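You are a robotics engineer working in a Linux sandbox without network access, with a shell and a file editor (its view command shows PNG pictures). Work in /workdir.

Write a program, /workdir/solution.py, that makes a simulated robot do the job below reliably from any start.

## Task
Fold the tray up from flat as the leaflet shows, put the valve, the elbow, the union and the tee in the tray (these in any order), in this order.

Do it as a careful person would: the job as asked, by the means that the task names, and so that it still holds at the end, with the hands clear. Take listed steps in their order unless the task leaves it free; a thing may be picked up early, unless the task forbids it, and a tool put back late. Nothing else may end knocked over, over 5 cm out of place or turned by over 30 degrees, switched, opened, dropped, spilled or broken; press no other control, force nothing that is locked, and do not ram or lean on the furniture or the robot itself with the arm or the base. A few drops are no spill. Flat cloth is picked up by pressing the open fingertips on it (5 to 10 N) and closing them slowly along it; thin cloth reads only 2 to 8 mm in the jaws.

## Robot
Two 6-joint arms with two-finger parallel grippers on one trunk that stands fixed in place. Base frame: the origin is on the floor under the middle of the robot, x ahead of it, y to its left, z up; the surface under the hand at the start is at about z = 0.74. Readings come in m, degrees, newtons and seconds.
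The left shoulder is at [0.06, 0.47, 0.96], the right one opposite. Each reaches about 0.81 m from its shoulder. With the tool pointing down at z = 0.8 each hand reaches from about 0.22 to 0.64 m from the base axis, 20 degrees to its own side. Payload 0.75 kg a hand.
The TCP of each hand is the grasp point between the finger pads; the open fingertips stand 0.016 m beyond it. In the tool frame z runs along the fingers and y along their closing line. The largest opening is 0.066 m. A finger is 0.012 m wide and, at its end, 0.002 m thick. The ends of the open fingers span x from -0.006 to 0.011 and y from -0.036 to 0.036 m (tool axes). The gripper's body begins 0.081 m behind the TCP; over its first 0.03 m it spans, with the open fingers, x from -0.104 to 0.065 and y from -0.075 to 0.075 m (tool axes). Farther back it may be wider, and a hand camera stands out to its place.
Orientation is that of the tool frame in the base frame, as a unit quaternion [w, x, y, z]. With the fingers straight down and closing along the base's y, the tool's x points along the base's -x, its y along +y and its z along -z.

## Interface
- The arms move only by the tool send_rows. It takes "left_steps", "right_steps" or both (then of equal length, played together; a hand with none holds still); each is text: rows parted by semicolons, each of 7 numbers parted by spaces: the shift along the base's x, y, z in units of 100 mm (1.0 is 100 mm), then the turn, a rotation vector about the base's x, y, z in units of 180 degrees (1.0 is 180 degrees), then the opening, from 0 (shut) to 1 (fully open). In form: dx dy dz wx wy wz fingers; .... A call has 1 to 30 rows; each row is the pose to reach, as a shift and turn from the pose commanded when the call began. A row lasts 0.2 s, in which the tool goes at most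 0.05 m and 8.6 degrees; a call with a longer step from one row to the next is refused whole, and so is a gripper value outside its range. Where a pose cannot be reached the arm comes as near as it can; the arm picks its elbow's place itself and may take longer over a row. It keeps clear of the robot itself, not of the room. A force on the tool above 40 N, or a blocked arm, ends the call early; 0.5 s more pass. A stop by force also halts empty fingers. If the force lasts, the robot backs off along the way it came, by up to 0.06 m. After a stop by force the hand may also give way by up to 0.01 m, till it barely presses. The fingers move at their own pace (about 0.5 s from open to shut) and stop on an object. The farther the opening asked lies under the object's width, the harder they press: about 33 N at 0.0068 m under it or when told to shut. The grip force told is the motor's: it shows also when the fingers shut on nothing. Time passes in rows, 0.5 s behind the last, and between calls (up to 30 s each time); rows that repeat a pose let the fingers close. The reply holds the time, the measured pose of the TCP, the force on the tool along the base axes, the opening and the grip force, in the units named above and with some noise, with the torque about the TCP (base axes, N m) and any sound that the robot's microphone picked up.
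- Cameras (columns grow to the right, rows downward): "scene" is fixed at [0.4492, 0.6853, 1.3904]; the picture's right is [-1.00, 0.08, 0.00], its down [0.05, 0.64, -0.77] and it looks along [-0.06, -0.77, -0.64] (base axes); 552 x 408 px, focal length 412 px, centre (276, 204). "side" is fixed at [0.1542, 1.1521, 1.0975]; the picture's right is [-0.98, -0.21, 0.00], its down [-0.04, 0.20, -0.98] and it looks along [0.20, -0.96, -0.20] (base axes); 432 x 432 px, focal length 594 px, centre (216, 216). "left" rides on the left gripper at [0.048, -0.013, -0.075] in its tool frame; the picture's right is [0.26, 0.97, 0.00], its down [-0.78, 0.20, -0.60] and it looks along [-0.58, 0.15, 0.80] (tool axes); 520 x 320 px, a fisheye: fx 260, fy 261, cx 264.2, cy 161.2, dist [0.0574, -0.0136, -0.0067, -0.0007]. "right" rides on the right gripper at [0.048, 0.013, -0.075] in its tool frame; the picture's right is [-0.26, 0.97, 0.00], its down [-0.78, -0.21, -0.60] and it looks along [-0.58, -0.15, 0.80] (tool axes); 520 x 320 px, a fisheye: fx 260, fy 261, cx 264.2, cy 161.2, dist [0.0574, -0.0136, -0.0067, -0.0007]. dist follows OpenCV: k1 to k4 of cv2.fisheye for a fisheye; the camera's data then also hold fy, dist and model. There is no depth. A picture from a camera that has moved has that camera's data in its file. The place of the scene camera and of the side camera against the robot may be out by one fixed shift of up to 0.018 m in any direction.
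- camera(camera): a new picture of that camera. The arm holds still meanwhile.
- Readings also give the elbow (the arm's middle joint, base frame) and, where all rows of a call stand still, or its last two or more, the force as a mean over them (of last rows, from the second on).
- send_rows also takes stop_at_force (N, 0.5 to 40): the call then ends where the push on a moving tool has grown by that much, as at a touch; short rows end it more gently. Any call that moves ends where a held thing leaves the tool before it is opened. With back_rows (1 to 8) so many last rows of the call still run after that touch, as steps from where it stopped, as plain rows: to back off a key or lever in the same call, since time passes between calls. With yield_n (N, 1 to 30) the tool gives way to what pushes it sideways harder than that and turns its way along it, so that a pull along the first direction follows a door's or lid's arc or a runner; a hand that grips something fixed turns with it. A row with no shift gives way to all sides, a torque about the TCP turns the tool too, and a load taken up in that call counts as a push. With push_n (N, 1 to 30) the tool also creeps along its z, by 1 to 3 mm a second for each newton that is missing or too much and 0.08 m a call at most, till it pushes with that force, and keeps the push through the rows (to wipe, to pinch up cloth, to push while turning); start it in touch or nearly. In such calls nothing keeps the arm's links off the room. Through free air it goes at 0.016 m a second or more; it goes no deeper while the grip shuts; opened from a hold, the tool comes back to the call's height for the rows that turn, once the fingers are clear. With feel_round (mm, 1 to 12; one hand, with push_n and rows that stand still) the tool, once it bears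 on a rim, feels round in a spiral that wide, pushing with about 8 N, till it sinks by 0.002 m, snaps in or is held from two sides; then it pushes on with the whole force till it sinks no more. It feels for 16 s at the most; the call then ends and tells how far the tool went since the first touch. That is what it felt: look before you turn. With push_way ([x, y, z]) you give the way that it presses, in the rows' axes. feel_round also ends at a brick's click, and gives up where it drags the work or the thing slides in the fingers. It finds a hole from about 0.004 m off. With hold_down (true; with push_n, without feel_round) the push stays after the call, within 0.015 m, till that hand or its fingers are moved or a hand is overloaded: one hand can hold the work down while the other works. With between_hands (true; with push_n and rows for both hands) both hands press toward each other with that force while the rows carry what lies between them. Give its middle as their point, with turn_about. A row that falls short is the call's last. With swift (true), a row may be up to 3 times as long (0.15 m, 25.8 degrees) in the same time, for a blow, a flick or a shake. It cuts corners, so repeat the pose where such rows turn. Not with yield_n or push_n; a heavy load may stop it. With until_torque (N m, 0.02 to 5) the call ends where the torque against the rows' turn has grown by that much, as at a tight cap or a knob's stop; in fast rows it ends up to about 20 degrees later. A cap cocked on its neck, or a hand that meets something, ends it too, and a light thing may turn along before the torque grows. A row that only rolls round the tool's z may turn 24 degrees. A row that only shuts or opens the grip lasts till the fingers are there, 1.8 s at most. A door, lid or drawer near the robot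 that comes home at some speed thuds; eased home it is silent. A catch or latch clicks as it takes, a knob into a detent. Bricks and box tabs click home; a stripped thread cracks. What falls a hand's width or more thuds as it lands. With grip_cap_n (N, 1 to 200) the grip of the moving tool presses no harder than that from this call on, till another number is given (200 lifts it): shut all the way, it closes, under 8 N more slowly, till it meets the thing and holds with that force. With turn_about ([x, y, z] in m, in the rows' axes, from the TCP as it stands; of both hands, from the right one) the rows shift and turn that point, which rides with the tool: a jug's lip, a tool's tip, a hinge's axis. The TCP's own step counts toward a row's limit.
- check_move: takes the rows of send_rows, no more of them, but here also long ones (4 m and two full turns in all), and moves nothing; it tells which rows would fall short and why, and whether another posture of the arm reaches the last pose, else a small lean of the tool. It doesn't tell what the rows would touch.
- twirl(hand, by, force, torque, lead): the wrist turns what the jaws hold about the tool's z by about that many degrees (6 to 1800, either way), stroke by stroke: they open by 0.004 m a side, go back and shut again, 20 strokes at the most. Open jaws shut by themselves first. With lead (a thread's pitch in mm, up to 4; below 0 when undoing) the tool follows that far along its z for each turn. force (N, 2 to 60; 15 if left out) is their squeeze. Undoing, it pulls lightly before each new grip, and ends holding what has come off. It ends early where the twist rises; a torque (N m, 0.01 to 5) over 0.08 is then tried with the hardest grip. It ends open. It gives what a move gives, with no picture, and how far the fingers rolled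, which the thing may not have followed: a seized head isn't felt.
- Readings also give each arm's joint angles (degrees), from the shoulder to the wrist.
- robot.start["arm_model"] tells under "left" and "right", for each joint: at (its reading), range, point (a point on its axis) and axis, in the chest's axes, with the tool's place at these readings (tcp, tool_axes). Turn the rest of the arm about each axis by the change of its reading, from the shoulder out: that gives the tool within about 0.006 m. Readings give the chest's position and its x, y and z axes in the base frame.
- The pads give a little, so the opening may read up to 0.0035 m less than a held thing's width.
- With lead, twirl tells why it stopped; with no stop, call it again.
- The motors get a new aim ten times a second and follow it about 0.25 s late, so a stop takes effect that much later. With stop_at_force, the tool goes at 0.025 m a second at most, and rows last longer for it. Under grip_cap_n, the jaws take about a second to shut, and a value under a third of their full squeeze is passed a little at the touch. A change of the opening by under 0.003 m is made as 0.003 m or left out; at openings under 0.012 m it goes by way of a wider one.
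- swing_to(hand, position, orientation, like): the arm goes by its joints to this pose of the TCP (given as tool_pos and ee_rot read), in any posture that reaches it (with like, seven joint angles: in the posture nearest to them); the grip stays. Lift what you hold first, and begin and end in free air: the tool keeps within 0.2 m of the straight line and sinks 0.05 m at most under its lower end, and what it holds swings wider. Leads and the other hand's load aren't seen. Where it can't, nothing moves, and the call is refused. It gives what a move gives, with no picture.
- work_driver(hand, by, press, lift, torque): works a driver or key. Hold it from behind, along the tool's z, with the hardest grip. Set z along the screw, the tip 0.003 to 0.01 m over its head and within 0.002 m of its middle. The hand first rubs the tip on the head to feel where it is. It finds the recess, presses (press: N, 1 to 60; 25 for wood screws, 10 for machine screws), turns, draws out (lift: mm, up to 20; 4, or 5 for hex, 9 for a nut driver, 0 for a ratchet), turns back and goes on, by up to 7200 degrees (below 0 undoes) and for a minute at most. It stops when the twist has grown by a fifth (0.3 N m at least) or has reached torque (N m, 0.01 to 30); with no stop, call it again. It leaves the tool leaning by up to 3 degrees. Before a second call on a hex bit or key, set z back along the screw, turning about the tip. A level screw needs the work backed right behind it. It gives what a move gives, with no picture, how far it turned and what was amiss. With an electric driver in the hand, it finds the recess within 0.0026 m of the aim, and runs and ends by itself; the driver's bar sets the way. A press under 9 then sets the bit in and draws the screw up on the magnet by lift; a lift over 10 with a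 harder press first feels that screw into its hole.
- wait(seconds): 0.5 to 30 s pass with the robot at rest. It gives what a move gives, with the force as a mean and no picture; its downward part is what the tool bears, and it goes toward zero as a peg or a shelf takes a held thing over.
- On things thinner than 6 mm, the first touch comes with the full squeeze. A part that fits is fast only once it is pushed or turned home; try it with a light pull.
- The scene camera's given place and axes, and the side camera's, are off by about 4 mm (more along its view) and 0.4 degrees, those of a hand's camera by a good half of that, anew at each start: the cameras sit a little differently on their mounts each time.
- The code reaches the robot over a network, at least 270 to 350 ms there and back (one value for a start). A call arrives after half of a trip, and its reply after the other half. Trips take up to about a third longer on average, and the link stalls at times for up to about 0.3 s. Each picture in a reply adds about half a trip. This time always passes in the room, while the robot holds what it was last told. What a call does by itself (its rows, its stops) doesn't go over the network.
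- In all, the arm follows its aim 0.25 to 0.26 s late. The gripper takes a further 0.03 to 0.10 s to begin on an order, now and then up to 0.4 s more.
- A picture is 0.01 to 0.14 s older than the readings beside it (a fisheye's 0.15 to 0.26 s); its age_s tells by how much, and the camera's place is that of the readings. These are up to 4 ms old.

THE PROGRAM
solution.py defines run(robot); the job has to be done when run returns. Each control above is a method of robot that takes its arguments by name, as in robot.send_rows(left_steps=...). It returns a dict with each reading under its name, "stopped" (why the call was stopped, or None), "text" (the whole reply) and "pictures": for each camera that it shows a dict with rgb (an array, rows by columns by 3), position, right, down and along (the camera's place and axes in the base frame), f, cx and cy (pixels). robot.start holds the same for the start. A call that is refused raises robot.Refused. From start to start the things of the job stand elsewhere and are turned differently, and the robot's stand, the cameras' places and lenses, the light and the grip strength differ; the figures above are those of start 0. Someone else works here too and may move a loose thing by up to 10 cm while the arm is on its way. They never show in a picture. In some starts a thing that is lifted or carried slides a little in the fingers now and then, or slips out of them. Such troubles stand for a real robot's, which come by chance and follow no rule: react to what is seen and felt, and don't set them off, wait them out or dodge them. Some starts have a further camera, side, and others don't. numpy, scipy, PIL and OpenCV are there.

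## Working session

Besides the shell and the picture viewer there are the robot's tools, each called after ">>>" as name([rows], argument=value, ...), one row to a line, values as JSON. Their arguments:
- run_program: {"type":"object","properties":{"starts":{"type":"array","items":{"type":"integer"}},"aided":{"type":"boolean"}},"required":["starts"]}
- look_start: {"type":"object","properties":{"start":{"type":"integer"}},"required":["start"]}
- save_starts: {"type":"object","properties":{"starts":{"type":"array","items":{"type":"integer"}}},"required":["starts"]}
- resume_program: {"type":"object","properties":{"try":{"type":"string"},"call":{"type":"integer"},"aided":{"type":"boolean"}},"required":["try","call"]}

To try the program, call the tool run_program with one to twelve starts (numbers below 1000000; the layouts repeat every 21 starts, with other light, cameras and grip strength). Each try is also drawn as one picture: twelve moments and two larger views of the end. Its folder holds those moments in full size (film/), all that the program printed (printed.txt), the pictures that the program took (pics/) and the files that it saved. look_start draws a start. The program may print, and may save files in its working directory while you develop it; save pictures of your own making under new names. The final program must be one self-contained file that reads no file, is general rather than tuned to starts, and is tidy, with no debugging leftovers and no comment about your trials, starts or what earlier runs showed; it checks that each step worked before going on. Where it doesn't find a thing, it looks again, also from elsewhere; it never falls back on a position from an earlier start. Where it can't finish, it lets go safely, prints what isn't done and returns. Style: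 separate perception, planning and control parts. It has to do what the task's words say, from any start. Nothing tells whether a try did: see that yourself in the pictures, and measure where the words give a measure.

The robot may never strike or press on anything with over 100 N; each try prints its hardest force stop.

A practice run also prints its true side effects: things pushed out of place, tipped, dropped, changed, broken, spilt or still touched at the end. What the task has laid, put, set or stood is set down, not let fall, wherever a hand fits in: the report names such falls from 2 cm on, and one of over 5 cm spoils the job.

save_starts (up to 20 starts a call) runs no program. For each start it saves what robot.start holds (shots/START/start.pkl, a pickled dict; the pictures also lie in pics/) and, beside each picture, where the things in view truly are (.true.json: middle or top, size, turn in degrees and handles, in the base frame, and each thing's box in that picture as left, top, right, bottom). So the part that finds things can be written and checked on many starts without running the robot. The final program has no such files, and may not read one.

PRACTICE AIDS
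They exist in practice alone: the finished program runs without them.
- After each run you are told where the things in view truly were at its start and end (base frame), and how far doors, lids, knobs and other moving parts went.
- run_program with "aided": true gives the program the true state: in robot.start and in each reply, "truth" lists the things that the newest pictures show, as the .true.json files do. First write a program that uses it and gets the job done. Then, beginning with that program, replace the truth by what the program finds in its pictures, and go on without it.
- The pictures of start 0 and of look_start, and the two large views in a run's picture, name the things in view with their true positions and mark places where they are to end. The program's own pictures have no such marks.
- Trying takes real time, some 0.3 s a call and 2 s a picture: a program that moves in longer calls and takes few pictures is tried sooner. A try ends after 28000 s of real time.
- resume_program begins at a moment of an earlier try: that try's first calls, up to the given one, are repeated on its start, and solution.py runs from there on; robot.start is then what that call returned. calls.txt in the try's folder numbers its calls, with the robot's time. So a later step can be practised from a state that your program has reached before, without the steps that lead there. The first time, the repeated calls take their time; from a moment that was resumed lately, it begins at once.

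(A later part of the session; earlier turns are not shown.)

```bash
cd /workdir && cat src/5_job.py
```

```text
# ======================================================================================
# The job
# ======================================================================================

LIGHT_HOLD, MOST_HOLD = 12, 27


class Job:
    def __init__(self, robot):
        self.hands, self.tracker = Hands(robot), Tracker()
        self.table_edge, self.survey_views, self.holder = None, [], None
        self.seen, self.tucked, self.latched, self.upset = {}, set(), set(), False

    @property
    def tray(self):
        return self.tracker.tray()

    def until(self, done, attempt, tries, failure):
        """Repeat an attempt, given the number of its try, till a check says that it has worked."""
        for number in range(tries + 1):
            try:
                if self.upset:
                    self.withdraw()
                    self.look(self.loose_groups())
                    self.upset = False
                if done():
                    return
                if number < tries:
                    attempt(number)
            except Trouble as trouble:
                print(f"Setback: {trouble}.")
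                self.upset = True
        raise Trouble(failure)

    def withdraw(self):
        """Loosen the fingers and lift the hands straight off the work, the one that holds it down last."""
        self.hands.start_afresh()
        holder, self.holder = self.holder, None
        if holder:
            self.hands.move({holder: [self.hands.arm[holder].goal._replace(force=-LIGHT_HOLD * Z)]})
        for hand in sorted(SIDE, key=lambda hand: hand == holder):
            arm = self.hands.arm[hand]
            if 0.004 < arm.opening < 0.06:
                self.hands.grip(hand, arm.opening + 0.012)
            lift = max(0, TABLE + 0.12 - arm.goal.place[2])
            self.hands.move({hand: [raised(arm.goal, 0), raised(arm.goal, lift)]}, 0.015)

    def let_go(self):
        """Get the hands clear of the work, if the last step has not left them so."""
        for _ in range(3):
            try:
                if self.upset:
                    self.withdraw()
                return
            except Trouble as trouble:
                print(f"Setback: {trouble}.")

    # ---------------------------------------------------------------- looking

    def views(self, *cameras):
        views = [self.hands.picture(camera) for camera in cameras]
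        for view in views:
            self.tracker.aim(view)
            view.learn_colours()
            if self.table_edge:
                view.ignore_floor(self.table_edge)
        return views

    def views_from(self, station):
        self.hands.move(self.hands.routes({hand: survey_pose(end, *station) for hand, end in SIDE.items()}))
        return self.views("left", "right", "scene")

    def fit(self, views, groups):
        good = self.tracker.update(views, groups)
        for hand, arm in self.hands.arm.items():
            arm.offsets = self.tracker.joint_offsets(hand).copy()
        return good

    def find_tray(self, groups=()):
        """Search the whole table for the tray, from one station after another."""
        for station in SURVEY:
            views = self.views_from(station)
            if self.fit(views, groups):
                return views
        raise Trouble("the tray is not to be seen")

    def look(self, groups=()):
        """See where the tray stands now, and how far the given groups of hinges are bent."""
        for height in (0.17, 0.21, 0.17):
            ways = {hand: lookout(self.tray, end, height) for hand, end in SIDE.items()}
            if not all(self.hands.arm[hand].reaches(way) for hand, way in ways.items()):
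                return self.find_tray(groups)
            self.hands.move(self.hands.routes(ways))
            self.tracker.loosen()
            views = self.views("left", "right")
            if self.fit(views, groups):
                return views
            self.find_tray(groups)
        raise Trouble("the tray's shape cannot be made out")

    def loose_groups(self):
        """The groups of hinges that no latched end wall holds fast."""
        return [group for group in HINGE_GROUPS
                if not (self.latched if group[0] == "wall" else group[1] in self.latched)]

    def sightings(self, views, refuted=()):
        """What looks like a fitting in these views, but for sightings that a closer look has refuted."""
        def is_refuted(fitting):
            return any(other.kind == fitting.kind and norm(other.place - fitting.place) < 0.03 for other in refuted)

        return [fitting for view in views for fitting in sightings(view, self.tray) if not is_refuted(fitting)]

    def find_fittings(self, views, refuted=()):
        """Find the fittings whose place is not known, in these views or else from one station after another."""
        found = self.sightings(views, refuted)
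        for station in SURVEY:
            best = identify(found, self.seen)
            if all(kind in self.seen or kind in best and best[kind].score > SURE_SCORE for kind in FITTINGS):
                break
            found += self.sightings(self.views_from(station), refuted)
        self.seen = identify(found, self.seen)

    def survey(self):
        def attempt(_):
            self.survey_views = self.find_tray() + self.views_from(SURVEY[1]) + self.views_from(SURVEY[2])
            self.table_edge = find_table_edge(self.survey_views)
            self.find_fittings(self.survey_views)

        self.hands.start_afresh()
        self.until(lambda: self.table_edge is not None, attempt, 3, "the tray is not to be seen")

    # ---------------------------------------------------------------- folding

    def slide_tray(self, goal):
        paths = {hand: slide_path(arm, self.tray, goal) for hand, arm in self.hands.arm.items()}
        self.hands.reach(self.hands.routes({hand: raised(path[0], 0.015) for hand, path in paths.items()}))
        self.hands.press({hand: path[0] for hand, path in paths.items()})
        self.hands.move({hand: path + [raised(path[-1], 0), raised(path[-1], 0.02)]
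                         for hand, path in paths.items()}, 0.006)
        self.tracker.expect_place([*goal.middle[:2], goal.yaw])
        self.look()

    def place_tray(self, shift=0.012, yaw=4):
        goal = work_place(self.table_edge)
        for _ in range(4):
            if norm(self.tray.middle - goal.middle) > shift or abs(self.tray.yaw - goal.yaw) > yaw:
                self.slide_tray(goal)

    def has_clicked(self):
        """Whether both tabs of the end wall in hand have been heard to go into their slots."""
        return self.hands.clicks >= 2

    def perform(self, plan, *which):
        """Carry out one fold, cut short if an end wall clicks meanwhile. Tells whether it ended unhindered."""
        hands, clicked = self.hands, self.has_clicked()
        self.place_tray(0.05, 18)
        if not within_reach(hands.arm, plan, self.tray, *which):
            self.place_tray(0.012, 7)
        fold = within_reach(hands.arm, plan, self.tray, *which) or plan(self.tray, *which, 1)
        routes = hands.routes({fold.holder: way_in(self.tray, fold.hold), fold.worker: fold.ready})
        routes[fold.holder].append(raised(fold.hold, 0.015))
        hands.reach(routes)
        self.holder, light = fold.holder, fold.hold._replace(force=-LIGHT_HOLD * Z)
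        hands.press({fold.holder: light})
        spare = max(0.0, MOST_HOLD - norm(hands.arm[fold.holder].force))
        firm = fold.hold._replace(force=np.maximum(fold.hold.force, light.force - spare * Z))
        hands.move({fold.holder: [firm]}, 0.012)
        for stroke in fold.strokes:
            hands.move({fold.worker: stroke.path}, stroke.step)
            if stroke.firm:
                hands.bear_on(fold.worker, stroke.dwell)
            elif stroke.dwell:
                hands.wait(stroke.dwell)
            if self.has_clicked() and not clicked:
                break
        worker = hands.arm[fold.worker]
        unhindered = worker.miss() < 0.015 and norm(worker.force) < 14
        hands.move({fold.holder: [light], fold.worker: fold.leave or [raised(worker.goal, 0.03)]}, 0.015)
        self.holder = None
        hands.move({fold.holder: [raised(fold.hold, 0), raised(fold.hold, 0.025)]}, step=0.008)
        return unhindered

    def crease_walls(self):
        def flat():
            return [side for side in HAND if self.tray.angle["wall", side] < WALL_STARTED]

        def attempt(number):
            if len(flat()) == 2:
                self.place_tray()
            side = flat()[number % len(flat())]
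            self.perform(crease_wall, side, (10.5, 13, 8.5)[number // 3 % 3])
            self.look([("wall", side)])

        self.until(lambda: not flat(), attempt, 10, "a long wall would not come off the table")

    def raise_wall(self, side):
        def attempt(number):
            self.perform(raise_wall, side, 159 + 4 * number)
            for end in HAND:
                self.tracker.expect_angle(("ear", end, side), -30, 12)
            self.look([("wall", side), ("ear", 1, side), ("ear", -1, side)])

        self.until(lambda: self.tray.angle["wall", side] > 88, attempt, 4, "a long wall would not stay up")

    def fold_ear(self, end, side):
        def attempt(number):
            went_round = self.perform(fold_ear, end, side) or number >= 3
            self.tracker.expect_angle(("ear", end, side), 82 if went_round else 0, 6)
            self.look([("wall", side), ("ear", end, side)])
            if went_round and self.tray.angle["ear", end, side] > 60:
                self.tucked.add((end, side))

        self.until(lambda: (end, side) in self.tucked, attempt, 4, "an ear would not fold in")

    def fold_end(self, end):
        def attempt(number):
            if self.tray.is_doubled(end):
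                plan = press_flap if self.has_clicked() or number % 2 else pinch_flap
            else:
                self.hands.clicks = 0
                plan = (roll_flap if self.tray.angle["outer", end] > 35 else
                        raise_flap if self.tray.flap_height(end) > 0.012 else crease_flap)
            seating = self.has_clicked()
            self.perform(plan, end)
            self.look([("flap", end)])
            if seating and self.tray.is_doubled(end):
                self.latched.add(end)

        self.until(lambda: end in self.latched, attempt, 15, "an end wall would not latch")
        self.hands.clicks = 0

    # ---------------------------------------------------------------- moving the fittings

    def others(self, kind):
        return [fitting for fitting in self.seen.values() if fitting.kind != kind]

    def approach(self, kind, plan):
        """Bring a hand over a fitting, and look from there till both agree. Gives the grasp.

        A toppled fitting seems turned differently from every side; it is taken once its place holds steady.
        """
        refuted = []
        for number in range(6):
            if kind not in self.seen:
                self.find_fittings([], refuted)
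            if kind not in self.seen:
                raise Trouble(f"the {kind} is not to be seen")
            grasp = plan(self.seen[kind])
            if grasp is None:
                return None
            idle = HAND[-SIDE[grasp.hand]]
            self.hands.move(self.hands.routes({idle: survey_pose(SIDE[idle], *SURVEY[1])}))
            self.hands.reach(self.hands.routes({grasp.hand: hover(grasp.pick)}))
            expected = self.seen.pop(kind)
            found = self.sightings(self.views(grasp.hand))
            fresh = identify([fitting for fitting in found if may_be(fitting, expected)], {})
            self.seen = identify(self.seen.values(), fresh)
            if kind not in fresh:
                refuted.append(expected)
                continue
            again = plan(fresh[kind])
            if again and again.hand == grasp.hand and is_close(again.pick, grasp.pick):
                return again
            if number >= 2 and norm(fresh[kind].place - expected.place) < 0.008:
                return grasp
        raise Trouble(f"the {kind} is seen in ever new places")

    def set_down(self, hand, way):
        arm, way = self.hands.arm[hand], way._replace(grip=0.0)
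        self.hands.reach({hand: over_to(arm.goal, raised(way, CARRY), CARRY)})
        self.hands.lower(hand, way)
        held = arm.is_holding()
        self.hands.grip(hand, arm.opening + 0.012)
        self.hands.move({hand: [shifted(arm.goal, -0.03 * way.rot[:, 2]), raised(arm.goal, CARRY)]}, 0.015)
        return held

    def transfer(self, kind, grasp):
        """Take a fitting and set it down. If it slips out, it will be looked for where it was taken."""
        hands, hand, arm = self.hands, grasp.hand, self.hands.arm[grasp.hand]
        hands.reach({hand: [hover(grasp.pick)]})
        hands.move({hand: [grasp.pick]}, 0.012)
        hands.grip(hand, 0)
        if not arm.is_holding():
            raise Trouble(f"the fingers missed the {kind}")
        try:
            hands.move({hand: [raised(arm.goal, 0.02)]}, 0.01)
            held = self.set_down(hand, grasp.put)
        except Trouble:
            hands.start_afresh()
            self.set_down(hand, grasp.pick)
            raise
        if held:
            self.seen[kind] = set_down_as(self.seen[kind], grasp)

    def move_aside(self, kind):
        def plan(fitting):
            spots = side_spots(fitting, self.others(kind), self.tray, self.table_edge)
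            bare = [spot for spot in spots if is_bare(self.survey_views, spot)]
            return aside(self.hands.arm.values(), fitting, bare + [spot for spot in spots if abs(spot[1]) < 0.42])

        self.transfer(kind, self.approach(kind, plan))

    def clear_away(self, kind):
        def is_clear():
            return kind in self.seen and not in_the_way(self.seen[kind].place, self.tray, work_place(self.table_edge))

        self.until(is_clear, lambda _: self.move_aside(kind), 3, f"the {kind} stays in the way")

    def load(self, kind):
        def plan(fitting):
            if self.tray.holds(fitting.place):
                return None
            inside = [other for other in self.others(kind) if self.tray.holds(other.place)]
            return into_tray(self.hands.arm.values(), fitting, self.tray, inside)

        def attempt(_):
            grasp = self.approach(kind, plan)
            if grasp:
                self.transfer(kind, grasp)
            elif not self.is_loaded(kind):
                self.move_aside(kind)
            self.count_load()

        self.until(lambda: self.is_loaded(kind), attempt, 5, f"the {kind} could not be put into the tray")

    def is_loaded(self, kind):
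        return kind in self.seen and self.tray.holds(self.seen[kind].place)

    def count_load(self):
        """Look into the tray, and forget the place of any fitting that should be there and is not."""
        loaded = [kind for kind in FITTINGS if self.is_loaded(kind)]
        found = self.sightings(self.look())
        inside = [fitting for fitting in found if fitting.kind in loaded and self.tray.holds(fitting.place)]
        self.seen = identify(inside, {kind: fitting for kind, fitting in self.seen.items() if kind not in loaded})

    def for_each_fitting(self, step):
        """Do a step with every fitting; one that gives trouble is tried again after the others."""
        for kind in 2 * list(FITTINGS):
            try:
                step(kind)
            except Trouble as trouble:
                print(f"Passing over: {trouble}.")

    # ---------------------------------------------------------------- the whole

    def steps(self):
        return [self.survey, partial(self.for_each_fitting, self.clear_away), self.crease_walls,
                *[partial(self.raise_wall, side) for side in HAND],
                *[partial(self.fold_ear, end, side) for end in HAND for side in HAND],
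                *[partial(self.fold_end, end) for end in HAND], partial(self.for_each_fitting, self.load)]

    def undone(self):
        folded = all(end in self.latched and self.tray.is_doubled(end) for end in HAND)
        return (["the tray is not folded up"] * (not folded)
                + [f"the {kind} is not in the tray" for kind in FITTINGS if not self.is_loaded(kind)])


def run(robot):
    job = Job(robot)
    try:
        for step in job.steps():
            step()
    except Trouble as trouble:
        print(f"Giving up: {trouble}.")
        job.upset = True
    job.let_go()
    undone = job.undone()
    print("Not done: " + "; ".join(undone) + "." if undone else "The tray is folded up and holds all four fittings.")
```

```bash
cd /workdir && cat harness.py && ls runs | tail -5 && cat runs/079*/log.txt | head -80
```

```text
"dev harness: logs calls, saves pictures and checkpoints; not part of the final program"
import sys,os,pickle,traceback,time,numpy as np,cv2
import main as M
np.set_printoptions(precision=4,suppress=True,linewidth=220)
class Proxy:
    def __init__(s,robot,n=0): s.r=robot;s.start=robot.start;s.Refused=robot.Refused;s.n=n;s.truth={};s.seen=[];s.yaw=0;s.t=0;s.tr(robot.start)
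    def tr(s,r):
        for t in r.get('truth',[]): s.truth[t['name']]=t
        s.seen=[t['name'] for t in r.get('truth',[])];s.t=r.get('time',getattr(s,'t',0))
    def __getattr__(s,k):
        f=getattr(s.r,k)
        def g(**kw):
            try: r=f(**kw)
            except s.Refused as e: print('   !! refused',k,str(e)[:200]);raise
            s.n+=1;s.tr(r);s.last=r
            for l in r['text'].split('\n'):
                if l and not l.startswith(('left_','right_','time','chest','left joints','right joints','stops so far')) and k!='camera': print('   !!',s.n,l[:200])
            return r
        return g
    def tray(s):
        "true tray as M.Tray (angles known for seen parts only)"
        T=s.truth
        if 'tray' not in T: return None
        t=T['tray'];yaw=t['yaw']
        for n in('tray front wall','tray back wall'):
            if n in s.seen and t['tilt']<3: ax=T[n]['axis'];yaw=np.degrees(np.arctan2(ax[1],ax[0]))
        ref=getattr(s,'yaw',0);y=(yaw-90-ref+90)%180-90+ref;e=1 if abs((t['yaw']-90-y+180)%360-180)<90 else -1
        tr=M.Tray(*t['centre'][:2],y);E={'right':e,'left':-e};S={'front':e,'back':-e};tr.known=[]
        for n,x in T.items():
            if 'now' not in x: continue
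            w=n.split()[1:]
            k=('wall',S[w[0]]) if w[0] in S else ('ear',E[w[0]],S[w[1]]) if w[-1]=='ear' else ('top',E[w[0]]) if w[-1]=='top' else (w[1],E[w[0]])
            tr.angle[k]=x['now']
            if n in s.seen: tr.known.append(k)
        tr.tilt=t['tilt'];return tr
def fmt(t):
    a=['%.0f'%t.angle[k]+('' if k in getattr(t,'known',M.HINGES) else '?') for k in M.HINGES]
    return '(%.0f %.0f %.1f%s) W %s E %s L %s R %s'%(t.middle[0]*1e3,t.middle[1]*1e3,t.yaw,' t%d'%t.tilt if getattr(t,'tilt',0) else '',' '.join(a[:2]),' '.join(a[2:6]),' '.join(a[6:9]),' '.join(a[9:]))
def overlay(view,tray):
    im=view.rgb.copy();rim=tray.rim()
    for q in view.project(rim.points[rim.plain]): cv2.circle(im,tuple(np.round(q).astype(int)),0,(0,0,255),-1)
    return im
def go(robot,resume=None,at=None,first=0,last=99,verbose=True,extra=None,true_fittings=False):
    sys.stdout=open('log.txt','w',buffering=1);os.makedirs('st',exist_ok=True)
    P=Proxy(robot)
    if resume:
        import glob
        job,P.n,P.truth=pickle.load(open(glob.glob(f'/workdir/runs/{resume}*/st/'+(f'at{at}' if at else f'ck{first}')+'.pkl')[0],'rb'));job.hands.robot=P;P.tr(robot.start)
    if resume:
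        for k,v in vars(M.Job(P)).items(): vars(job).setdefault(k,v)
    if not resume: job=M.Job(P)
    perf=M.Job.perform
    def perf2(self,plan,*which):
        job.hands.robot=None;pickle.dump((job,P.n,P.truth),open(f'st/at{P.n}.pkl','wb'));job.hands.robot=P
        print('-- perform',plan.__name__,which);return perf(self,plan,*which)
    M.Job.perform=perf2
    move,pic,upd=M.Hands.move,M.Hands.picture,M.Tracker.update
    def move2(self,paths,*a,**kw):
        try: move(self,paths,*a,**kw)
        finally:
          if verbose:
            o=f'[{P.n}]';est=job.tracker.tray()
            for h in paths:
                A=self.arm[h];p,R=A.pose();e=np.array([est.u,est.v,M.Z])@(p-A.goal.place)*1e3
                o+=' %s e=%s/%.1f'%(h[0],np.round(e).astype(int),np.degrees(M.norm(M.turn_vector(R@A.goal.rot.T))))
                o+=' d%.0f'%(A.drop*1e3)
                if M.norm(A.goal.force)>0 or M.norm(e)>8:o+=' F=%s'%np.round(np.array([est.u,est.v,M.Z])@P.last[h+'_wrist_force']).astype(int)
            for h,A in self.arm.items():
                if h not in paths and M.norm(A.goal.force)>0 and h+'_wrist_force' in P.last:o+=' H=%s'%np.round(np.array([est.u,est.v,M.Z])@P.last[h+'_wrist_force']).astype(int)
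            t=P.tray();print(o,fmt(t) if t else '',*[f'{h[0]}o={self.arm[h].opening*1e3:.0f}' for h in paths])
    def pic2(self,cam):
        v=pic(self,cam);v.n=P.n;pickle.dump(dict(view=v,cam=cam,pic={'rgb':v.rgb},truth=P.truth,seen=P.seen,tray=P.tray(),state=job.tracker.state,cov=job.tracker.cov) if 0 else dict(cam=cam,pic=P.last['pictures'][cam],mount=v.mount,truth=P.truth,seen=P.seen,tray=P.tray(),state=job.tracker.state,cov=job.tracker.cov),open(f'st/pic{P.n}.pkl','wb'));return v
    def upd2(self,views,*a,**kw):
        s0,c0=self.state.copy(),self.cov.copy()
        g=upd(self,views,*a,**kw);P.yaw=self.tray().yaw;t=P.tray()
        pickle.dump(dict(state=s0,cov=c0,pics=[v.n for v in views],after=self.state.copy(),good=g),open(f'st/fit{P.n}.pkl','wb'))
        for v in views: cv2.imwrite(f'st/ov{v.n}.png',overlay(v,self.tray())[...,::-1])
        print(f'[{P.n}] FIT',g,'%.2f'%self.match,fmt(self.tray()),'\n      true',fmt(t) if t else '');return g
    ff=M.identify
    def ff2(found,known):
        r=ff(found,known);o=''
        for k,f in r.items():
            t=P.truth.get(k)
            if k in known or not isinstance(found,list): continue
            sym={'valve':180,'union':1}.get(k,360)
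            o+=' %s %.2f (%.0f %.0f)'%(k,f.score,*f.place[:2]*1e3)+(' err %.0f/%.0f%s;'%(M.norm(f.place[:2]-t['centre'][:2])*1e3,(f.yaw-t['yaw']+sym/2)%sym-sym/2,' TILT%d'%t['tilt'] if t['tilt']>10 else '') if t else '')
        if o:print(f'[{P.n}] FIND'+o)
        return r
    M.identify=ff2
    M.Hands.move,M.Hands.picture,M.Tracker.update=move2,pic2,upd2
    try:
        for i,step in enumerate(job.steps()):
            if i<first:continue
            job.hands.robot=None;pickle.dump((job,P.n,P.truth),open(f'st/ck{i}.pkl','wb'));job.hands.robot=P
            print(f'== step {i} at call {P.n} t={P.t}')
            if i>last:break
            step()
            if i==0:print('table edge',job.table_edge)
        else:
            job.hands.robot=None;pickle.dump((job,P.n,P.truth),open(f'st/ck{i+1}.pkl','wb'));job.hands.robot=P;print(f'== step {i+1} at call {P.n} t={P.t}')
        print('UNDONE',len(job.undone()))
        if extra: extra(job,P)
    except M.Trouble as e: print('GIVEUP',e)
    except Exception: print('CRASH',*traceback.format_exc().split('\n')[-8:],sep='\n')
    finally: M.Hands.move,M.Hands.picture,M.Tracker.update=move,pic,upd;M.identify=ff;M.Job.perform=perf
077_start122
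077_start123
077_start124
078_start120
079_start120
== step 0 at call 0 t=45.8
[3] l e=[ 1 -1  0]/0.2 d2 r e=[-1 -1 -1]/0.2 d2 (412 31 -12.0) W 0? 0? E 0 0 0 0 L 0 0 0 R 0 0 0 lo=66 ro=66
[6] FIT True 0.97 (413 41 -12.3) W -0 -0 E 0 -0 0 0 L 0 0 0 R 0 0 0 
      true (412 31 -12.0) W 0? 0? E 0 0 0 0 L 0 0 0 R 0 0 0
[7] l e=[0 0 1]/0.5 d2 r e=[0 0 1]/0.4 d2 (412 31 -12.1) W 0? 0 E 0 0 0 0? L 0 0 0 R 0 0 0 lo=0 ro=0
[11] l e=[ 2 -1 -1]/0.4 d2 r e=[ 1  0 -1]/0.4 d2 (412 31 -12.0) W 0? 0? E 0? 0 0? 0? L 0 0 0 R 0? 0? 0? lo=0 ro=0
[14] FIND tee 0.84 (564 -302) err 8/-2; elbow 0.72 (352 -270) err 6/-1; valve 0.71 (310 344) err 9/-2; union 0.57 (618 -12) err 9/0;
[14] FIND tee 0.84 (564 -302) err 8/-2; elbow 0.72 (352 -270) err 6/-1; valve 0.71 (310 344) err 9/-2; union 0.57 (618 -12) err 9/0;
table edge 0.17600000000000005
== step 1 at call 14 t=63.0
[15] l e=[ 1  0 -1]/0.2 d2 (412 31 -12.1) W 0? 0 E 0 0 0? 0? L 0 0 0 R 0? 0? 0? lo=0
[16] r e=[-3 -2 -5]/0.5 d2 (412 31 -12.1) W 0 0 E 0 0? 0 0? L 0 0 0? R 0 0 0 ro=66
[17] r e=[2 0 2]/0.2 d2 (412 31 -12.1) W 0 0 E 0 0? 0 0? L 0 0 0? R 0 0 0 ro=66
[18] FIND union 0.82 (614 4) err 25/0;
[19] r e=[ 1 -1  3]/0.5 d2 (412 31 -12.1) W 0? 0 E 0 0 0 0? L 0 0 0 R 0 0 0 ro=0
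[20] l e=[ 0 -2 -2]/0.4 d2 (412 31 -12.1) W 0 0 E 0 0? 0 0? L 0 0 0 R 0 0 0? lo=66
[21] FIND union 0.89 (632 -18) err 17/0;
[22] l e=[ 1 -2  0]/0.5 d2 (412 31 -12.1) W 0? 0 E 0 0 0 0? L 0 0 0 R 0 0 0 lo=0
[23] r e=[-2 -1 -2]/0.6 d2 (412 31 -12.1) W 0 0? E 0 0? 0 0? L 0 0 0 R 0 0 0 ro=66
[24] r e=[4 0 4]/0.7 d2 (412 31 -12.1) W 0 0? E 0 0? 0 0? L 0 0 0 R 0 0 0 ro=66
[25] r e=[2 0 2]/0.5 d2 (412 31 -12.1) W 0 0? E 0 0? 0 0? L 0 0 0 R 0 0 0 ro=66
[26] FIND union 0.64 (610 4) err 25/0;
[27] r e=[0 0 3]/0.6 d2 (412 31 -12.1) W 0? 0 E 0 0 0 0? L 0 0 0 R 0 0 0 ro=0
[28] l e=[-1 -3 -2]/0.3 d2 (412 31 -12.1) W 0 0 E 0 0? 0 0? L 0 0 0 R 0 0 0? lo=66
[29] l e=[0 0 1]/0.4 d2 (412 31 -12.1) W 0 0 E 0 0? 0 0? L 0 0 0 R 0 0 0? lo=66
[30] FIND union 0.92 (632 -16) err 18/0;
[31] l e=[2 1 4]/0.8 d2 (412 31 -12.0) W 0? 0? E 0 0 0 0 L 0 0 0 R 0 0 0 lo=0
[32] r e=[-1  0 -1]/0.2 d2 (412 31 -12.1) W 0 0? E 0 0? 0 0? L 0 0 0 R 0 0 0 ro=66
[33] FIND union 0.64 (614 6) err 27/0;
[34] r e=[1 1 3]/0.8 d2 (412 31 -12.0) W 0? 0? E 0 0 0 0 L 0 0 0 R 0 0 0 ro=0
[35] l e=[0 0 0]/0.3 d2 (412 31 -12.1) W 0 0 E 0 0? 0 0? L 0 0 0 R 0 0 0? lo=66
[36] FIND union 0.92 (632 -16) err 18/0;
Setback: the union is seen in ever new places.
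[39] l e=[ 1  0 -5]/0.7 d2 (412 31 -12.1) W 0 0 E 0 0? 0 0? L 0 0 0 R 0 0 0? lo=66
[40] r e=[0 0 0]/0.1 d2 (412 31 -12.1) W 0 0 E 0 0? 0 0? L 0 0 0 R 0 0 0? ro=0
[41] l e=[ 0 -1 -1]/0.2 d2 r e=[0 1 0]/0.4 d2 (412 31 -12.0) W 0? 0? E 0 0 0 0 L 0 0 0 R 0 0 0 lo=66 ro=66
[43] FIT True 1.00 (411 41 -12.6) W 2 1 E 2 1 1 2 L 1 0 -0 R 1 0 -0 
      true (412 31 -12.0) W 0? 0? E 0 0 0 0 L 0 0 0 R 0 0 0
[44] l e=[ 1 -1  0]/0.6 d2 (412 31 -12.1) W 0 0 E 0? 0 0 0 L 0? 0 0 R 0 0 0 lo=0
[45] r e=[-1 -2 -3]/0.5 d2 (412 31 -12.1) W 0 0? E 0 0? 0 0? L 0 0 0 R 0 0 0 ro=66
[46] r e=[1 1 0]/0.3 d2 (412 31 -12.1) W 0 0? E 0 0? 0 0? L 0 0 0 R 0 0 0 ro=66
[47] FIND union 0.63 (612 0) err 21/0;
[48] l e=[ 2 -2  0]/0.3 d2 (412 31 -12.1) W 0 0? E 0 0? 0 0? L 0 0 0 R 0 0 0 lo=0
[49] r e=[ 0 -1 -2]/0.3 d2 (412 31 -12.1) W 0 0 E 0 0? 0 0? L 0 0 0? R 0 0 0 ro=66
[50] FIND union 0.93 (612 -2) err 19/0;
[51] r e=[ 2 -2 -3]/0.7 d2 (412 31 -12.1) W 0 0 E 0 0? 0 0? L 0 0 0? R 0 0 0 ro=66
[52] r e=[-1  0 -1]/0.5 d2 (412 31 -12.1) W 0 0 E 0 0? 0 0? L 0 0 0? R 0 0 0 ro=66
[53] r e=[-1  4  9]/0.9 d2 F=[-8 -6  6] (412 31 -12.1) W 0 0? E 0 0? 0 0? L 0 0 0 R 0 0 0 ro=66
[54] r e=[0 4 7]/1.0 d2 F=[-4 -3  3] (412 31 -12.1) W 0 0? E 0 0? 0 0? L 0 0 0 R 0 0 0 ro=43
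[55] r e=[ -4   1 -10]/1.2 d2 F=[ 6  4 -4] (412 31 -12.1) W 0 0? E 0 0? 0 0? L 0 0 0 R 0 0 0 ro=43
[56] r e=[-1 -3 -1]/0.8 d2 (412 31 -12.0) W 0? 0? E 0 0 0 0 L 0 0 0 R 0 0 0 ro=43
[57] r e=[-1  0 -2]/0.9 d2 (412 31 -12.0) W 0? 0? E 0 0 0 0 L 0 0 0 R 0 0 0 ro=43
[58] r e=[-2  0 -3]/0.7 d2 (412 31 -12.0) W 0? 0? E 0 0 0 0 L 0 0 0 R 0 0 0 ro=43
[59] r e=[-2  1 -2]/1.0 d2 (412 31 -12.0) W 0? 0? E 0 0 0 0 L 0 0 0 R 0 0 0 ro=43
[60] r e=[-3  2 -2]/1.0 d2 (412 31 -12.0) W 0? 0? E 0 0 0 0 L 0 0 0 R 0 0 0 ro=43
[61] r e=[-3  2 -2]/1.1 d2 (412 31 -12.0) W 0? 0? E 0 0 0 0 L 0 0 0 R 0 0 0 ro=43
[62] r e=[-3  1 -3]/1.3 d2 (412 31 -12.0) W 0? 0? E 0 0 0 0 L 0 0 0 R 0 0 0 ro=43
[63] r e=[-2  3 -1]/1.2 d2 (412 31 -12.0) W 0? 0? E 0 0 0 0 L 0 0 0 R 0 0 0 ro=43
[64] r e=[-2  5  4]/1.5 d2 (412 31 -12.0) W 0? 0? E 0 0 0 0 L 0 0 0 R 0 0 0 ro=43
[65] r e=[-2  4  1]/1.0 d2 (412 31 -12.0) W 0? 0? E 0 0 0 0 L 0 0 0 R 0 0 0 ro=43
[66] r e=[-2  4  1]/1.2 d2 (412 31 -12.0) W 0? 0? E 0 0 0 0 L 0 0 0 R 0 0 0 ro=55
[67] r e=[-1  2  2]/1.0 d2 (412 31 -12.0) W 0? 0? E 0 0 0 0 L 0 0 0 R 0 0 0 ro=55
[68] l e=[ 3 -4  1]/0.3 d2 (412 31 -12.0) W 0? 0? E 0 0 0 0 L 0 0 0 R 0 0 0 lo=0
[69] r e=[1 0 0]/0.6 d2 (412 31 -12.1) W 0 0? E 0? 0 0 0 L 0 0 0 R 0 0 0 ro=65
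[70] FIND elbow 0.91 (346 -266) err 9/-1;
[71] r e=[1 1 1]/0.8 d2 (412 31 -12.1) W 0? 0 E 0? 0 0 0 L 0 0 0 R 0 0 0 ro=65
[72] r e=[ 1 -1  0]/0.7 d2 (412 31 -12.1) W 0 0 E 0? 0 0 0 L 0? 0 0 R 0 0 0 ro=65
[73] r e=[ 0 -2 -1]/0.7 d2 (412 31 -12.1) W 0 0 E 0? 0 0 0 L 0? 0 0 R 0 0 0 ro=40
[74] r e=[ 1 -1  1]/0.8 d2 (412 31 -12.1) W 0 0 E 0? 0 0 0 L 0? 0 0 R 0 0 0 ro=40
[75] r e=[2 1 1]/0.7 d2 (412 31 -12.0) W 0? 0? E 0 0 0 0 L 0 0 0 R 0 0 0 ro=40
[76] r e=[-1  0 -1]/0.6 d2 (412 31 -12.0) W 0? 0? E 0 0 0 0 L 0 0 0 R 0 0 0 ro=40
[77] r e=[-1  0 -1]/0.5 d2 (412 31 -12.0) W 0? 0? E 0 0 0 0 L 0 0 0 R 0 0 0 ro=40
[78] r e=[ 0  0 -1]/0.2 d2 (412 31 -12.0) W 0? 0? E 0 0 0 0 L 0 0 0 R 0 0 0 ro=40
[79] r e=[-1  0 -2]/0.2 d2 (412 31 -12.0) W 0? 0? E 0 0 0 0 L 0 0 0 R 0 0 0 ro=40
[80] r e=[-1  0 -1]/0.1 d2 (412 31 -12.0) W 0? 0? E 0 0 0 0 L 0 0 0 R 0 0 0 ro=40
[81] r e=[-1  0 -2]/0.1 d2 (412 31 -12.0) W 0? 0? E 0 0 0 0 L 0 0 0 R 0 0 0 ro=40
[82] r e=[-1  0 -1]/0.2 d2 (412 31 -12.0) W 0? 0? E 0 0 0 0 L 0 0 0 R 0 0 0 ro=40
[83] r e=[-1  0 -2]/0.4 d2 (412 31 -12.0) W 0? 0? E 0 0 0 0 L 0 0 0 R 0 0 0 ro=40
[84] r e=[-1  1 -1]/0.4 d2 (412 31 -12.0) W 0? 0? E 0 0 0 0 L 0 0 0 R 0 0 0 ro=40
[85] r e=[ 0 -1 -1]/0.7 d2 (412 31 -12.0) W 0? 0? E 0 0 0 0 L 0 0 0 R 0 0 0 ro=40
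```

```bash
cd /workdir && cat src/4_control.py && cat src/2_find.py
```

```text
# ======================================================================================
# Control
# ======================================================================================

class Arm:
    """Turns true tool poses and forces into commands, allowing for sag, friction and give."""

    FRICTION = np.radians([0.23, 0.72, 0.53, 0.23, 0.18, 0.33])
    SAG = np.radians([0, 2.3, 1.8, 4.0, 2.0, 0])
    GIVE = np.radians([0.78, 0.26, 0.32, 0.68, 0.40, 1.6])

    def __init__(self, name, start):
        self.name = name
        self.chain = Chain(start["arm_model"][name], np.array(start["chest position"]))
        self.offsets, self.drop = np.zeros(6), 0.002
        self.take_reading(start)
        self.restart(1.0)

    def take_reading(self, reply):
        w, x, y, z = reply[self.name + "_ee_rot"]
        rough = np.radians(reply[self.name + "_joint angles"])[Chain.JOINTS]
        self.read = self.chain.inverse(np.array(reply[self.name + "_tool_pos"]),
                                       Rotation.from_quat([x, y, z, w]).as_matrix(), rough, margin=-0.1)[0]
        self.opening, self.force = reply[self.name + "_opening"], np.array(reply[self.name + "_wrist_force"])

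    def pose(self):
        place, rot = self.chain.forward(self.read + self.offsets)[:2]
        return place - self.drop * Z, rot

    def is_holding(self):
        return self.opening > 0.012

    def touched(self):
        """Learn from fingertips that rest on a known surface how far below their reading they are."""
        self.drop = np.clip(self.drop + 0.8 * (self.pose()[0] - self.goal.place)[2], -0.008, 0.012)

    def restart(self, grip):
        """Go on from where the arm stands, as if it hung free there."""
        self.q = self.pushed = self.read + self.offsets
        self.goal = Way(*self.pose(), grip)
        self.bias, self.trend = np.zeros(6), np.zeros(6)
        self.sent = self.hanging()

    def sag(self, q):
        place, _, jacobian, joints = self.chain.forward(q)
        loads = np.array([joints[4]] * 3 + [place] * 3)
        return self.SAG * (np.cross(Z, loads - joints) * jacobian[3:].T).sum(1)

    def stiffness(self):
        """How fast the force grows when the tool is pushed down on something, in newtons per metre."""
        shifts = self.chain.forward(self.q)[2][:3]
        return np.linalg.inv((shifts * self.GIVE) @ shifts.T)[2, 2]

    def pose_to_ask(self, q):
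        q = q - self.offsets - self.bias - self.sag(self.q)
        return self.chain.forward(np.clip(q, self.chain.limits[:, 0] + 0.01, self.chain.limits[:, 1] - 0.01))[:2]

    def hanging(self):
        """The pose to ask for so that the tool stays where it is and exerts no force."""
        return self.pose_to_ask(self.read + self.offsets)

    def reaches(self, *ways, margin=0.08):
        return all(self.chain.inverse(way.place, way.rot, self.chain.zero, margin)[1] < 1e-3 for way in ways)

    def follows(self, path):
        """Whether the arm can go along a path without meeting a limit or flipping its wrist."""
        q = self.chain.inverse(path[0].place, path[0].rot, self.chain.zero)[0]
        for first, second in zip(path, path[1:]):
            for share in np.linspace(0, 1, 4 + int(norm(second.place - first.place) / 0.015)):
                before, (q, miss) = q, self.chain.inverse(*blend(first, second, share)[:2], q, margin=0.02)
                if miss > 1e-3 or np.abs(q - before).max() > 0.6:
                    return False
        return True

    def route(self, way):
        """A path that leads up, over and down, turning the wrist the way round that its joints allow."""
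        up, over, down = over_to(self.goal, way)
        halfway = (self.q + self.chain.inverse(over.place, over.rot, self.chain.zero)[0]) / 2
        return [up, blend(up, over, 0.5)._replace(rot=self.chain.forward(halfway)[1]), over, down]

    def command(self, way):
        """The pose to ask for so that the tool comes to the way's pose and exerts its force."""
        self.q, miss = self.chain.inverse(way.place + self.drop * Z, way.rot, self.q)
        if miss > 0.012:
            raise Trouble(f"the {self.name} hand cannot reach {np.round(way.place, 2)}")
        pushed = self.q + self.GIVE * (self.chain.forward(self.q)[2][:3].T @ way.force)
        self.trend = np.clip(self.trend + (pushed - self.pushed) / 0.002, -1, 1)
        self.pushed = pushed
        return self.pose_to_ask(pushed + self.FRICTION * self.trend)

    def miss(self):
        """How far the fingertips are from their goal."""
        place, rot = self.pose()
        return max(norm(place - self.goal.place + (rot - self.goal.rot) @ [0, y, TIP]) for y in (-JAW, JAW))

    def correct(self):
        """Learn from the miss of a free-hanging arm, so that the next command makes up for it."""
        error = self.read + self.offsets - self.q
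        error = np.where(np.abs(error) > 0.002, error, 0)
        self.bias = np.clip(self.bias + 0.7 * error, -0.02, 0.02)
        self.trend = np.where(error != 0, -np.sign(error), self.trend)


def blend(first, second, share):
    rot = turn(share * turn_vector(second.rot @ first.rot.T)) @ first.rot
    place, grip, force = (a + share * (b - a) for a, b in (
        (first.place, second.place), (first.grip, second.grip), (first.force, second.force)))
    return Way(place, rot, grip, force)


class Hands:
    """Moves one arm or both along paths of ways, and takes pictures."""

    def __init__(self, robot):
        self.robot = robot
        self.arm = {name: Arm(name, robot.start) for name in SIDE}
        self.clicks = 0

    def call(self, control, **arguments):
        try:
            reply = control(**arguments)
        except self.robot.Refused as refusal:
            raise Trouble(f"a call was refused ({refusal})") from refusal
        self.clicks += reply["text"].count("click")
        for arm in self.arm.values():
            if arm.name + "_tool_pos" in reply:
                arm.take_reading(reply)
        return reply

    def wait(self, seconds):
        self.call(self.robot.wait, seconds=seconds)

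    def picture(self, camera):
        return View(camera, self.call(self.robot.camera, camera=camera)["pictures"][camera], self.arm.get(camera))

    def anchor(self, hand):
        """Give the arm an absolute command to stay, so that relative ones count from a known pose."""
        arm = self.arm[hand]
        arm.sent = arm.hanging()
        x, y, z, w = Rotation.from_matrix(arm.sent[1]).as_quat()
        try:
            self.call(self.robot.swing_to, hand=hand, position=arm.sent[0].tolist(), orientation=[w, x, y, z])
        except Trouble:
            arm.sent = arm.chain.forward(arm.read)[:2]

    def move(self, paths, step=0.03):
        """Follow a path for each named hand, both in step, by at most `step` a row."""
        rows = {hand: [] for hand in paths}
        for index in range(max(map(len, paths.values()))):
            legs = {hand: (self.arm[hand].goal, path[min(index, len(path) - 1)]) for hand, path in paths.items()}
            count = max(max((norm(b.place - a.place) + 0.002 * norm(b.force - a.force)) / step,
                            norm(turn_vector(b.rot @ a.rot.T)) / min(0.115, 6 * step), 1) for a, b in legs.values())
            count = int(np.ceil(count))
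            for hand, (first, second) in legs.items():
                arm = self.arm[hand]
                ways = [blend(first, second, k / count) for k in range(1, count + 1)]
                rows[hand] += [arm.command(way) + (way.grip,) for way in ways]
                arm.goal = second
        self.send(rows)

    def send(self, rows):
        """Send rows of absolute poses. Only a grip that goes slack is no reason to give up."""
        while any(rows.values()):
            rows, steps, done = self.within_row_limits(rows), {}, 30
            for hand, poses in rows.items():
                place, rot = self.arm[hand].sent
                steps[hand + "_steps"] = ";".join(
                    " ".join(f"{value:.5f}" for value in np.r_[10 * (p - place), turn_vector(r @ rot.T) / np.pi, grip])
                    for p, r, grip in poses[:30])
                self.arm[hand].sent = poses[:30][-1][:2]
            reply = self.call(self.robot.send_rows, **steps)
            slack = re.search(r"row (\d+).*held thing left", reply["stopped"] or "")
            if slack:
                done, count = max(1, int(slack.group(1)) - 1), max(map(len, rows.values())) + 1
                for hand, arm in self.arm.items():
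                    poses = rows.get(hand, [arm.sent + (arm.goal.grip,)])
                    rows[hand] = poses + poses[-1:] * (count - len(poses))
                    self.anchor(hand)
            elif reply["stopped"] or "out of reach" in reply["text"]:
                raise Trouble(f"a move ended early ({reply['stopped'] or 'out of reach'})")
            rows = {hand: poses[done:] for hand, poses in rows.items()}

    def within_row_limits(self, rows):
        """The same rows, with more put in wherever one would be too long."""
        out = {hand: [] for hand in rows}
        last = {hand: Way(*self.arm[hand].sent, 0) for hand in rows}
        for poses in zip(*rows.values()):
            ways = {hand: Way(*pose) for hand, pose in zip(rows, poses)}
            count = 1 + int(max(max(norm(way.place - last[hand].place) / 0.048,
                                    norm(turn_vector(way.rot @ last[hand].rot.T)) / 0.145)
                                for hand, way in ways.items()))
            for hand, way in ways.items():
                out[hand] += [blend(last[hand], way, k / count)[:2] + (way.grip,) for k in range(1, count + 1)]
            last = ways
        return out

    def reach(self, paths, within=0.003):
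        """Follow paths through free air, and correct the hands at their ends."""
        self.move(paths)
        for _ in range(3):
            off = [hand for hand in paths if self.arm[hand].miss() > within]
            if not off:
                break
            for hand in off:
                if self.arm[hand].miss() > 0.028:
                    raise Trouble(f"something is in the way of the {hand} hand")
                self.arm[hand].correct()
            self.move({hand: [self.arm[hand].goal] for hand in off})

    def routes(self, ways):
        return {hand: self.arm[hand].route(way) for hand, way in ways.items()}

    def start_afresh(self):
        """Forget the paths under way, and take the arms as they stand."""
        for hand, arm in self.arm.items():
            arm.restart(arm.goal.grip)
            self.anchor(hand)

    def press(self, ways):
        """Set fingertips down on the card, which also tells how high they truly are."""
        self.move({hand: [raised(way, 0), way] for hand, way in ways.items()}, 0.008)
        for hand in ways:
            self.arm[hand].touched()

    def grip(self, hand, opening):
        """Move the fingers alone, to an opening in metres."""
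        arm = self.arm[hand]
        self.move({hand: [arm.goal._replace(grip=min(1.0, opening / (2 * JAW)))] * 5})

    def lower(self, hand, way):
        """Lower a held thing by short steps till it stands, for it may have slid down in the fingers."""
        arm = self.arm[hand]
        self.move({hand: [raised(way, 0.03)]}, 0.012)
        step = np.clip(12 / arm.stiffness(), 0.002, 0.005)
        for height in np.arange(0.03 - step, -0.011, -step):
            if not arm.is_holding():
                return
            level, force = arm.pose()[0][2], arm.force[2]
            self.move({hand: [raised(way, height)]}, 0.012)
            sunk, borne = level - arm.pose()[0][2], arm.force[2] - force
            if borne > (2 if sunk < step / 2 else 10):
                break
        self.move({hand: [raised(way, arm.pose()[0][2] - way.place[2] - 0.001)]})

    def bear_on(self, hand, seconds):
        """Keep a hand that presses on something yielding at its goal, by pressing more or less."""
        arm = self.arm[hand]
        for share in (0.05, 0.1, 0.15, 0.25, 0.45):
            way = unit(arm.goal.force)
            force = norm(arm.goal.force) + 600 * (arm.goal.place - arm.pose()[0]) @ way
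            self.move({hand: [arm.goal._replace(force=np.clip(force, 2, 20) * way)]})
            self.wait(share * seconds)

# ======================================================================================
# Perception: the table and the fittings
# ======================================================================================

ROBOT_FRONT = 0.2


def find_table_edge(views):
    """The x at which the bare table begins; with no edge in sight, it reaches in under the robot's stand."""
    xs, votes = np.arange(0.12, 0.38, 0.004), 0
    for view in views:
        pixels = view.project(table_grid(xs, np.arange(-0.55, 0.55, 0.01)))
        bare = view.sample(view.bare.astype(np.float32), pixels)
        steps = np.minimum(bare[5:-3], bare[8:]) - np.maximum(bare[:-8], bare[3:-5])
        votes = votes + np.nansum(np.clip(steps, 0, 1), axis=1)
    return xs[4 + votes.argmax()] if votes.max() > 15 else ROBOT_FRONT


def is_bare(views, spot, radius=0.045):
    """Whether some view shows nothing but the table round a spot."""
    around = np.linspace(-radius, radius, 13)
    points = table_grid(spot[0] + around, spot[1] + around)
    return any(view.sample(view.bare, view.project(points), 0, order=0).mean() > 0.98 for view in views)


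CELL, PATCH = 0.002, 40
LEAST_SCORE, FAIR_SCORE, SURE_SCORE = 0.1, 0.22, 0.42


def plan_view(view, image, xs, ys, height, fill=0.0):
    """An image as it would look from straight above, if all that it shows were at one height."""
    return view.sample(image.astype(np.float32), view.project(table_grid(xs, ys, height)), fill)


def plan_patch(view, image, fitting, size=PATCH, fill=0.0):
    offsets = CELL * np.arange(-size, size + 1)
    xs, ys = fitting.place[:2, None] + offsets
    return plan_view(view, image, xs, ys, FITTINGS[fitting.kind].grip_height, fill)


def disc(radius):
    return cv2.getStructuringElement(cv2.MORPH_ELLIPSE, (2 * round(radius / CELL) + 1,) * 2)


def border(shape, inner, outer):
    return cv2.dilate(shape, disc(outer)) - cv2.dilate(shape, disc(inner))


def plan_shape(view, fitting):
    """The silhouette that the fitting would have in its patch of the plan view."""
    kind, angles = FITTINGS[fitting.kind], np.arange(0, 360, 30)[:, None]
    mask = np.zeros((3 * (2 * PATCH + 1),) * 2, np.uint8)
    for first, second, radius in kind.parts:
        ends = np.array([fitting.point(*np.array(end) / 1000) for end in (first, second)])
        across = np.linalg.svd(ends[1:] - ends[:1])[2][1:] * radius / 1000
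        rays = (ends[:, None] + cos(angles) * across[0] + sin(angles) * across[1]).reshape(-1, 3) - view.place
        points = view.place + rays * (TABLE + kind.grip_height - view.place[2]) / rays[:, 2:]
        cells = 3 * ((points - fitting.place)[:, 1::-1] / CELL + PATCH) + 1
        cv2.fillConvexPoly(mask, cv2.convexHull(np.int32(cells * 8)), 1, shift=3)
    return cv2.erode(mask, np.ones((3, 3)))[1::3, 1::3].copy()


def match_shape(view, guess, reach, yaws):
    """The place and turn near a guess at which a fitting's shape covers its metal's colour best."""
    metal = view.metal[FITTINGS[guess.kind].metal]
    own, other = (plan_patch(view, mask, guess, PATCH + reach) for mask in (metal, view.lit & ~metal))
    own = cv2.morphologyEx(own, cv2.MORPH_CLOSE, disc(0.004))
    picture, matches = np.dstack([own - other * (1 - own), own]), []
    for yaw in guess.yaw + yaws:
        shape = plan_shape(view, guess._replace(yaw=yaw))
        template = np.dstack([shape, -1.5 * border(shape, 0.002, 0.012)]) / shape.sum()
        scores = cv2.matchTemplate(picture, np.float32(template), cv2.TM_CCORR)
        best = np.unravel_index(scores.argmax(), scores.shape)
        matches.append(Fitting(guess.kind, guess.place + CELL * (np.r_[best, reach] - reach), yaw, scores[best]))
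    return max(matches, key=lambda fitting: fitting.score)


def summits(scores, least, xs, ys):
    """The spots on the table at which a map of scores peaks, each with its score."""
    tops = (scores > least) & (scores == cv2.dilate(scores, disc(0.03)))
    cells = np.int32(cv2.connectedComponentsWithStats(np.uint8(tops))[3][1:])
    return [(np.array([xs[row], ys[column], TABLE]), scores[row, column]) for column, row in cells]


def patches(image, size):
    """How much more of a mask lies near each cell than in its wider surroundings."""
    return cv2.GaussianBlur(image, (0, 0), size / CELL) - cv2.GaussianBlur(image, (0, 0), 0.03 / CELL)


def by_colour(view, kind, xs, ys):
    """Patches of a fitting's colour that have its shape."""
    own = plan_view(view, view.metal[FITTINGS[kind].metal], xs, ys, FITTINGS[kind].grip_height)
    for spot, _ in summits(patches(own, 0.01), 0.2, xs, ys):
        rough = match_shape(view, Fitting(kind, spot, 0, 0), 10, np.arange(0, 360, 12))
        if rough.score > 1.5 * LEAST_SCORE:
            yield match_shape(view, rough, 3, np.arange(-12, 13, 3))


def around(image, radius):
    """For each cell, the values at twelve points on a circle about it."""
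    return np.array([np.roll(image, np.int32(np.round(heading(angle)[:2] * radius / CELL)), axis=(0, 1))
                     for angle in range(0, 360, 30)])


def by_bore(view, xs, ys):
    """The standing union shows a dark bore in a ring of plain steel."""
    light = cv2.GaussianBlur(np.log(plan_view(view, view.light, xs, ys, UNION_HEIGHT, 4)), (0, 0), 0.7)
    grey = plan_view(view, view.cardness < 0.7, xs, ys, UNION_HEIGHT)
    ring = np.sort(np.maximum(around(light, 0.011), around(light, 0.014)), axis=0)[1]
    bore = np.sort(around(light, 0.004), axis=0)[-3]
    contrast = cv2.GaussianBlur(ring - bore, (0, 0), 1.0) * (around(grey, 0.013).mean(axis=0) > 0.7)
    for spot, score in summits(contrast, 0.15, xs, ys):
        union = Fitting("union", spot, 0, min(1.0, 0.35 + score))
        shape, level = plan_shape(view, union), np.log(plan_patch(view, view.light, union, fill=4))
        distinct = np.abs(level - np.median(level[border(shape, 0.006, 0.02) > 0]))[shape > 0] > 0.1
        coloured = plan_patch(view, view.metal["brass"] | view.metal["copper"], union)[shape > 0]
        if distinct.mean() > 0.55 and coloured.mean() < 0.1:
            yield union


def by_facets(view, xs, ys):
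    """Standing or lying, the union is a round grey patch that is crossed by sharp edges."""
    level = cv2.GaussianBlur(np.log(view.light), (0, 0), 0.8)
    steep = np.hypot(*np.gradient(level)) > 0.025
    plain = cv2.erode(np.uint8((view.cardness < 0.8) & (view.light > 0.7 * view.dark)), np.ones((5, 5))) > 0
    steel = cv2.morphologyEx(np.uint8(view.metal["steel"]), cv2.MORPH_OPEN, np.ones((3, 3)))
    edges, patch = (plan_view(view, mask, xs, ys, FITTINGS["union"].grip_height) for mask in (steep & plain, steel))
    both = sum(cv2.morphologyEx(mask, cv2.MORPH_CLOSE, disc(0.007)) for mask in (edges, patch)) / 2
    for spot, _ in summits(patches(both, 0.012), 0.22, xs, ys):
        union = Fitting("union", spot, 0, 0)
        shape, cells = plan_shape(view, union), np.round((spot[:2] - [xs[0], ys[0]]) / CELL).astype(int)
        cover = np.pad(both, PATCH)[cells[0]:, cells[1]:][:len(shape), :len(shape)]
        inside, outside = cover[shape > 0].mean(), cover[border(shape, 0.01, 0.022) > 0].mean()
        yield union._replace(score=0.7 * (inside - 1.5 * outside))


def sightings(view, tray):
    """All in one view that looks like a fitting and stands on the table or the card, scored by how well it is seen."""
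    xs, ys = np.arange(0.17, 0.74, CELL), np.arange(-0.68, 0.68, CELL)
    found = [*by_bore(view, xs, ys), *by_facets(view, xs, ys)]
    for kind in ("valve", "elbow", "tee"):
        found += by_colour(view, kind, xs, ys)
    near_tray = cv2.dilate(silhouette_mask(view, tray.rim()), np.ones((15, 15))) > 0
    ground = view.bare | near_tray & view.lit & (view.cardness > 0.45)
    for fitting in found:
        share = plan_patch(view, ground, fitting, fill=0.5)[border(plan_shape(view, fitting), 0.008, 0.024) > 0].mean()
        sight = view.place - fitting.place
        pixel = norm(sight) ** 2 / sight[2] / view.focal[0]
        score = fitting.score * np.clip((share - 0.4) / 0.35, 0, 1) - 60 * pixel
        if score > LEAST_SCORE:
            yield fitting._replace(score=score)


def identify(found, known):
    """Add to the known fittings the best sighting of each of the others."""
    known = dict(known)
    for fitting in sorted(found, key=lambda fitting: -fitting.score):
        if fitting.kind not in known and all(norm(fitting.place - other.place) > 0.04 for other in known.values()):
            known[fitting.kind] = fitting
    return known


def may_be(sighting, fitting):
    """Whether a sighting may be of this fitting, even if it was moved or mistaken for its like."""
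    return (sighting.score > FAIR_SCORE and norm(sighting.place - fitting.place) < 0.14
            and FITTINGS[sighting.kind].metal == FITTINGS[fitting.kind].metal)
```

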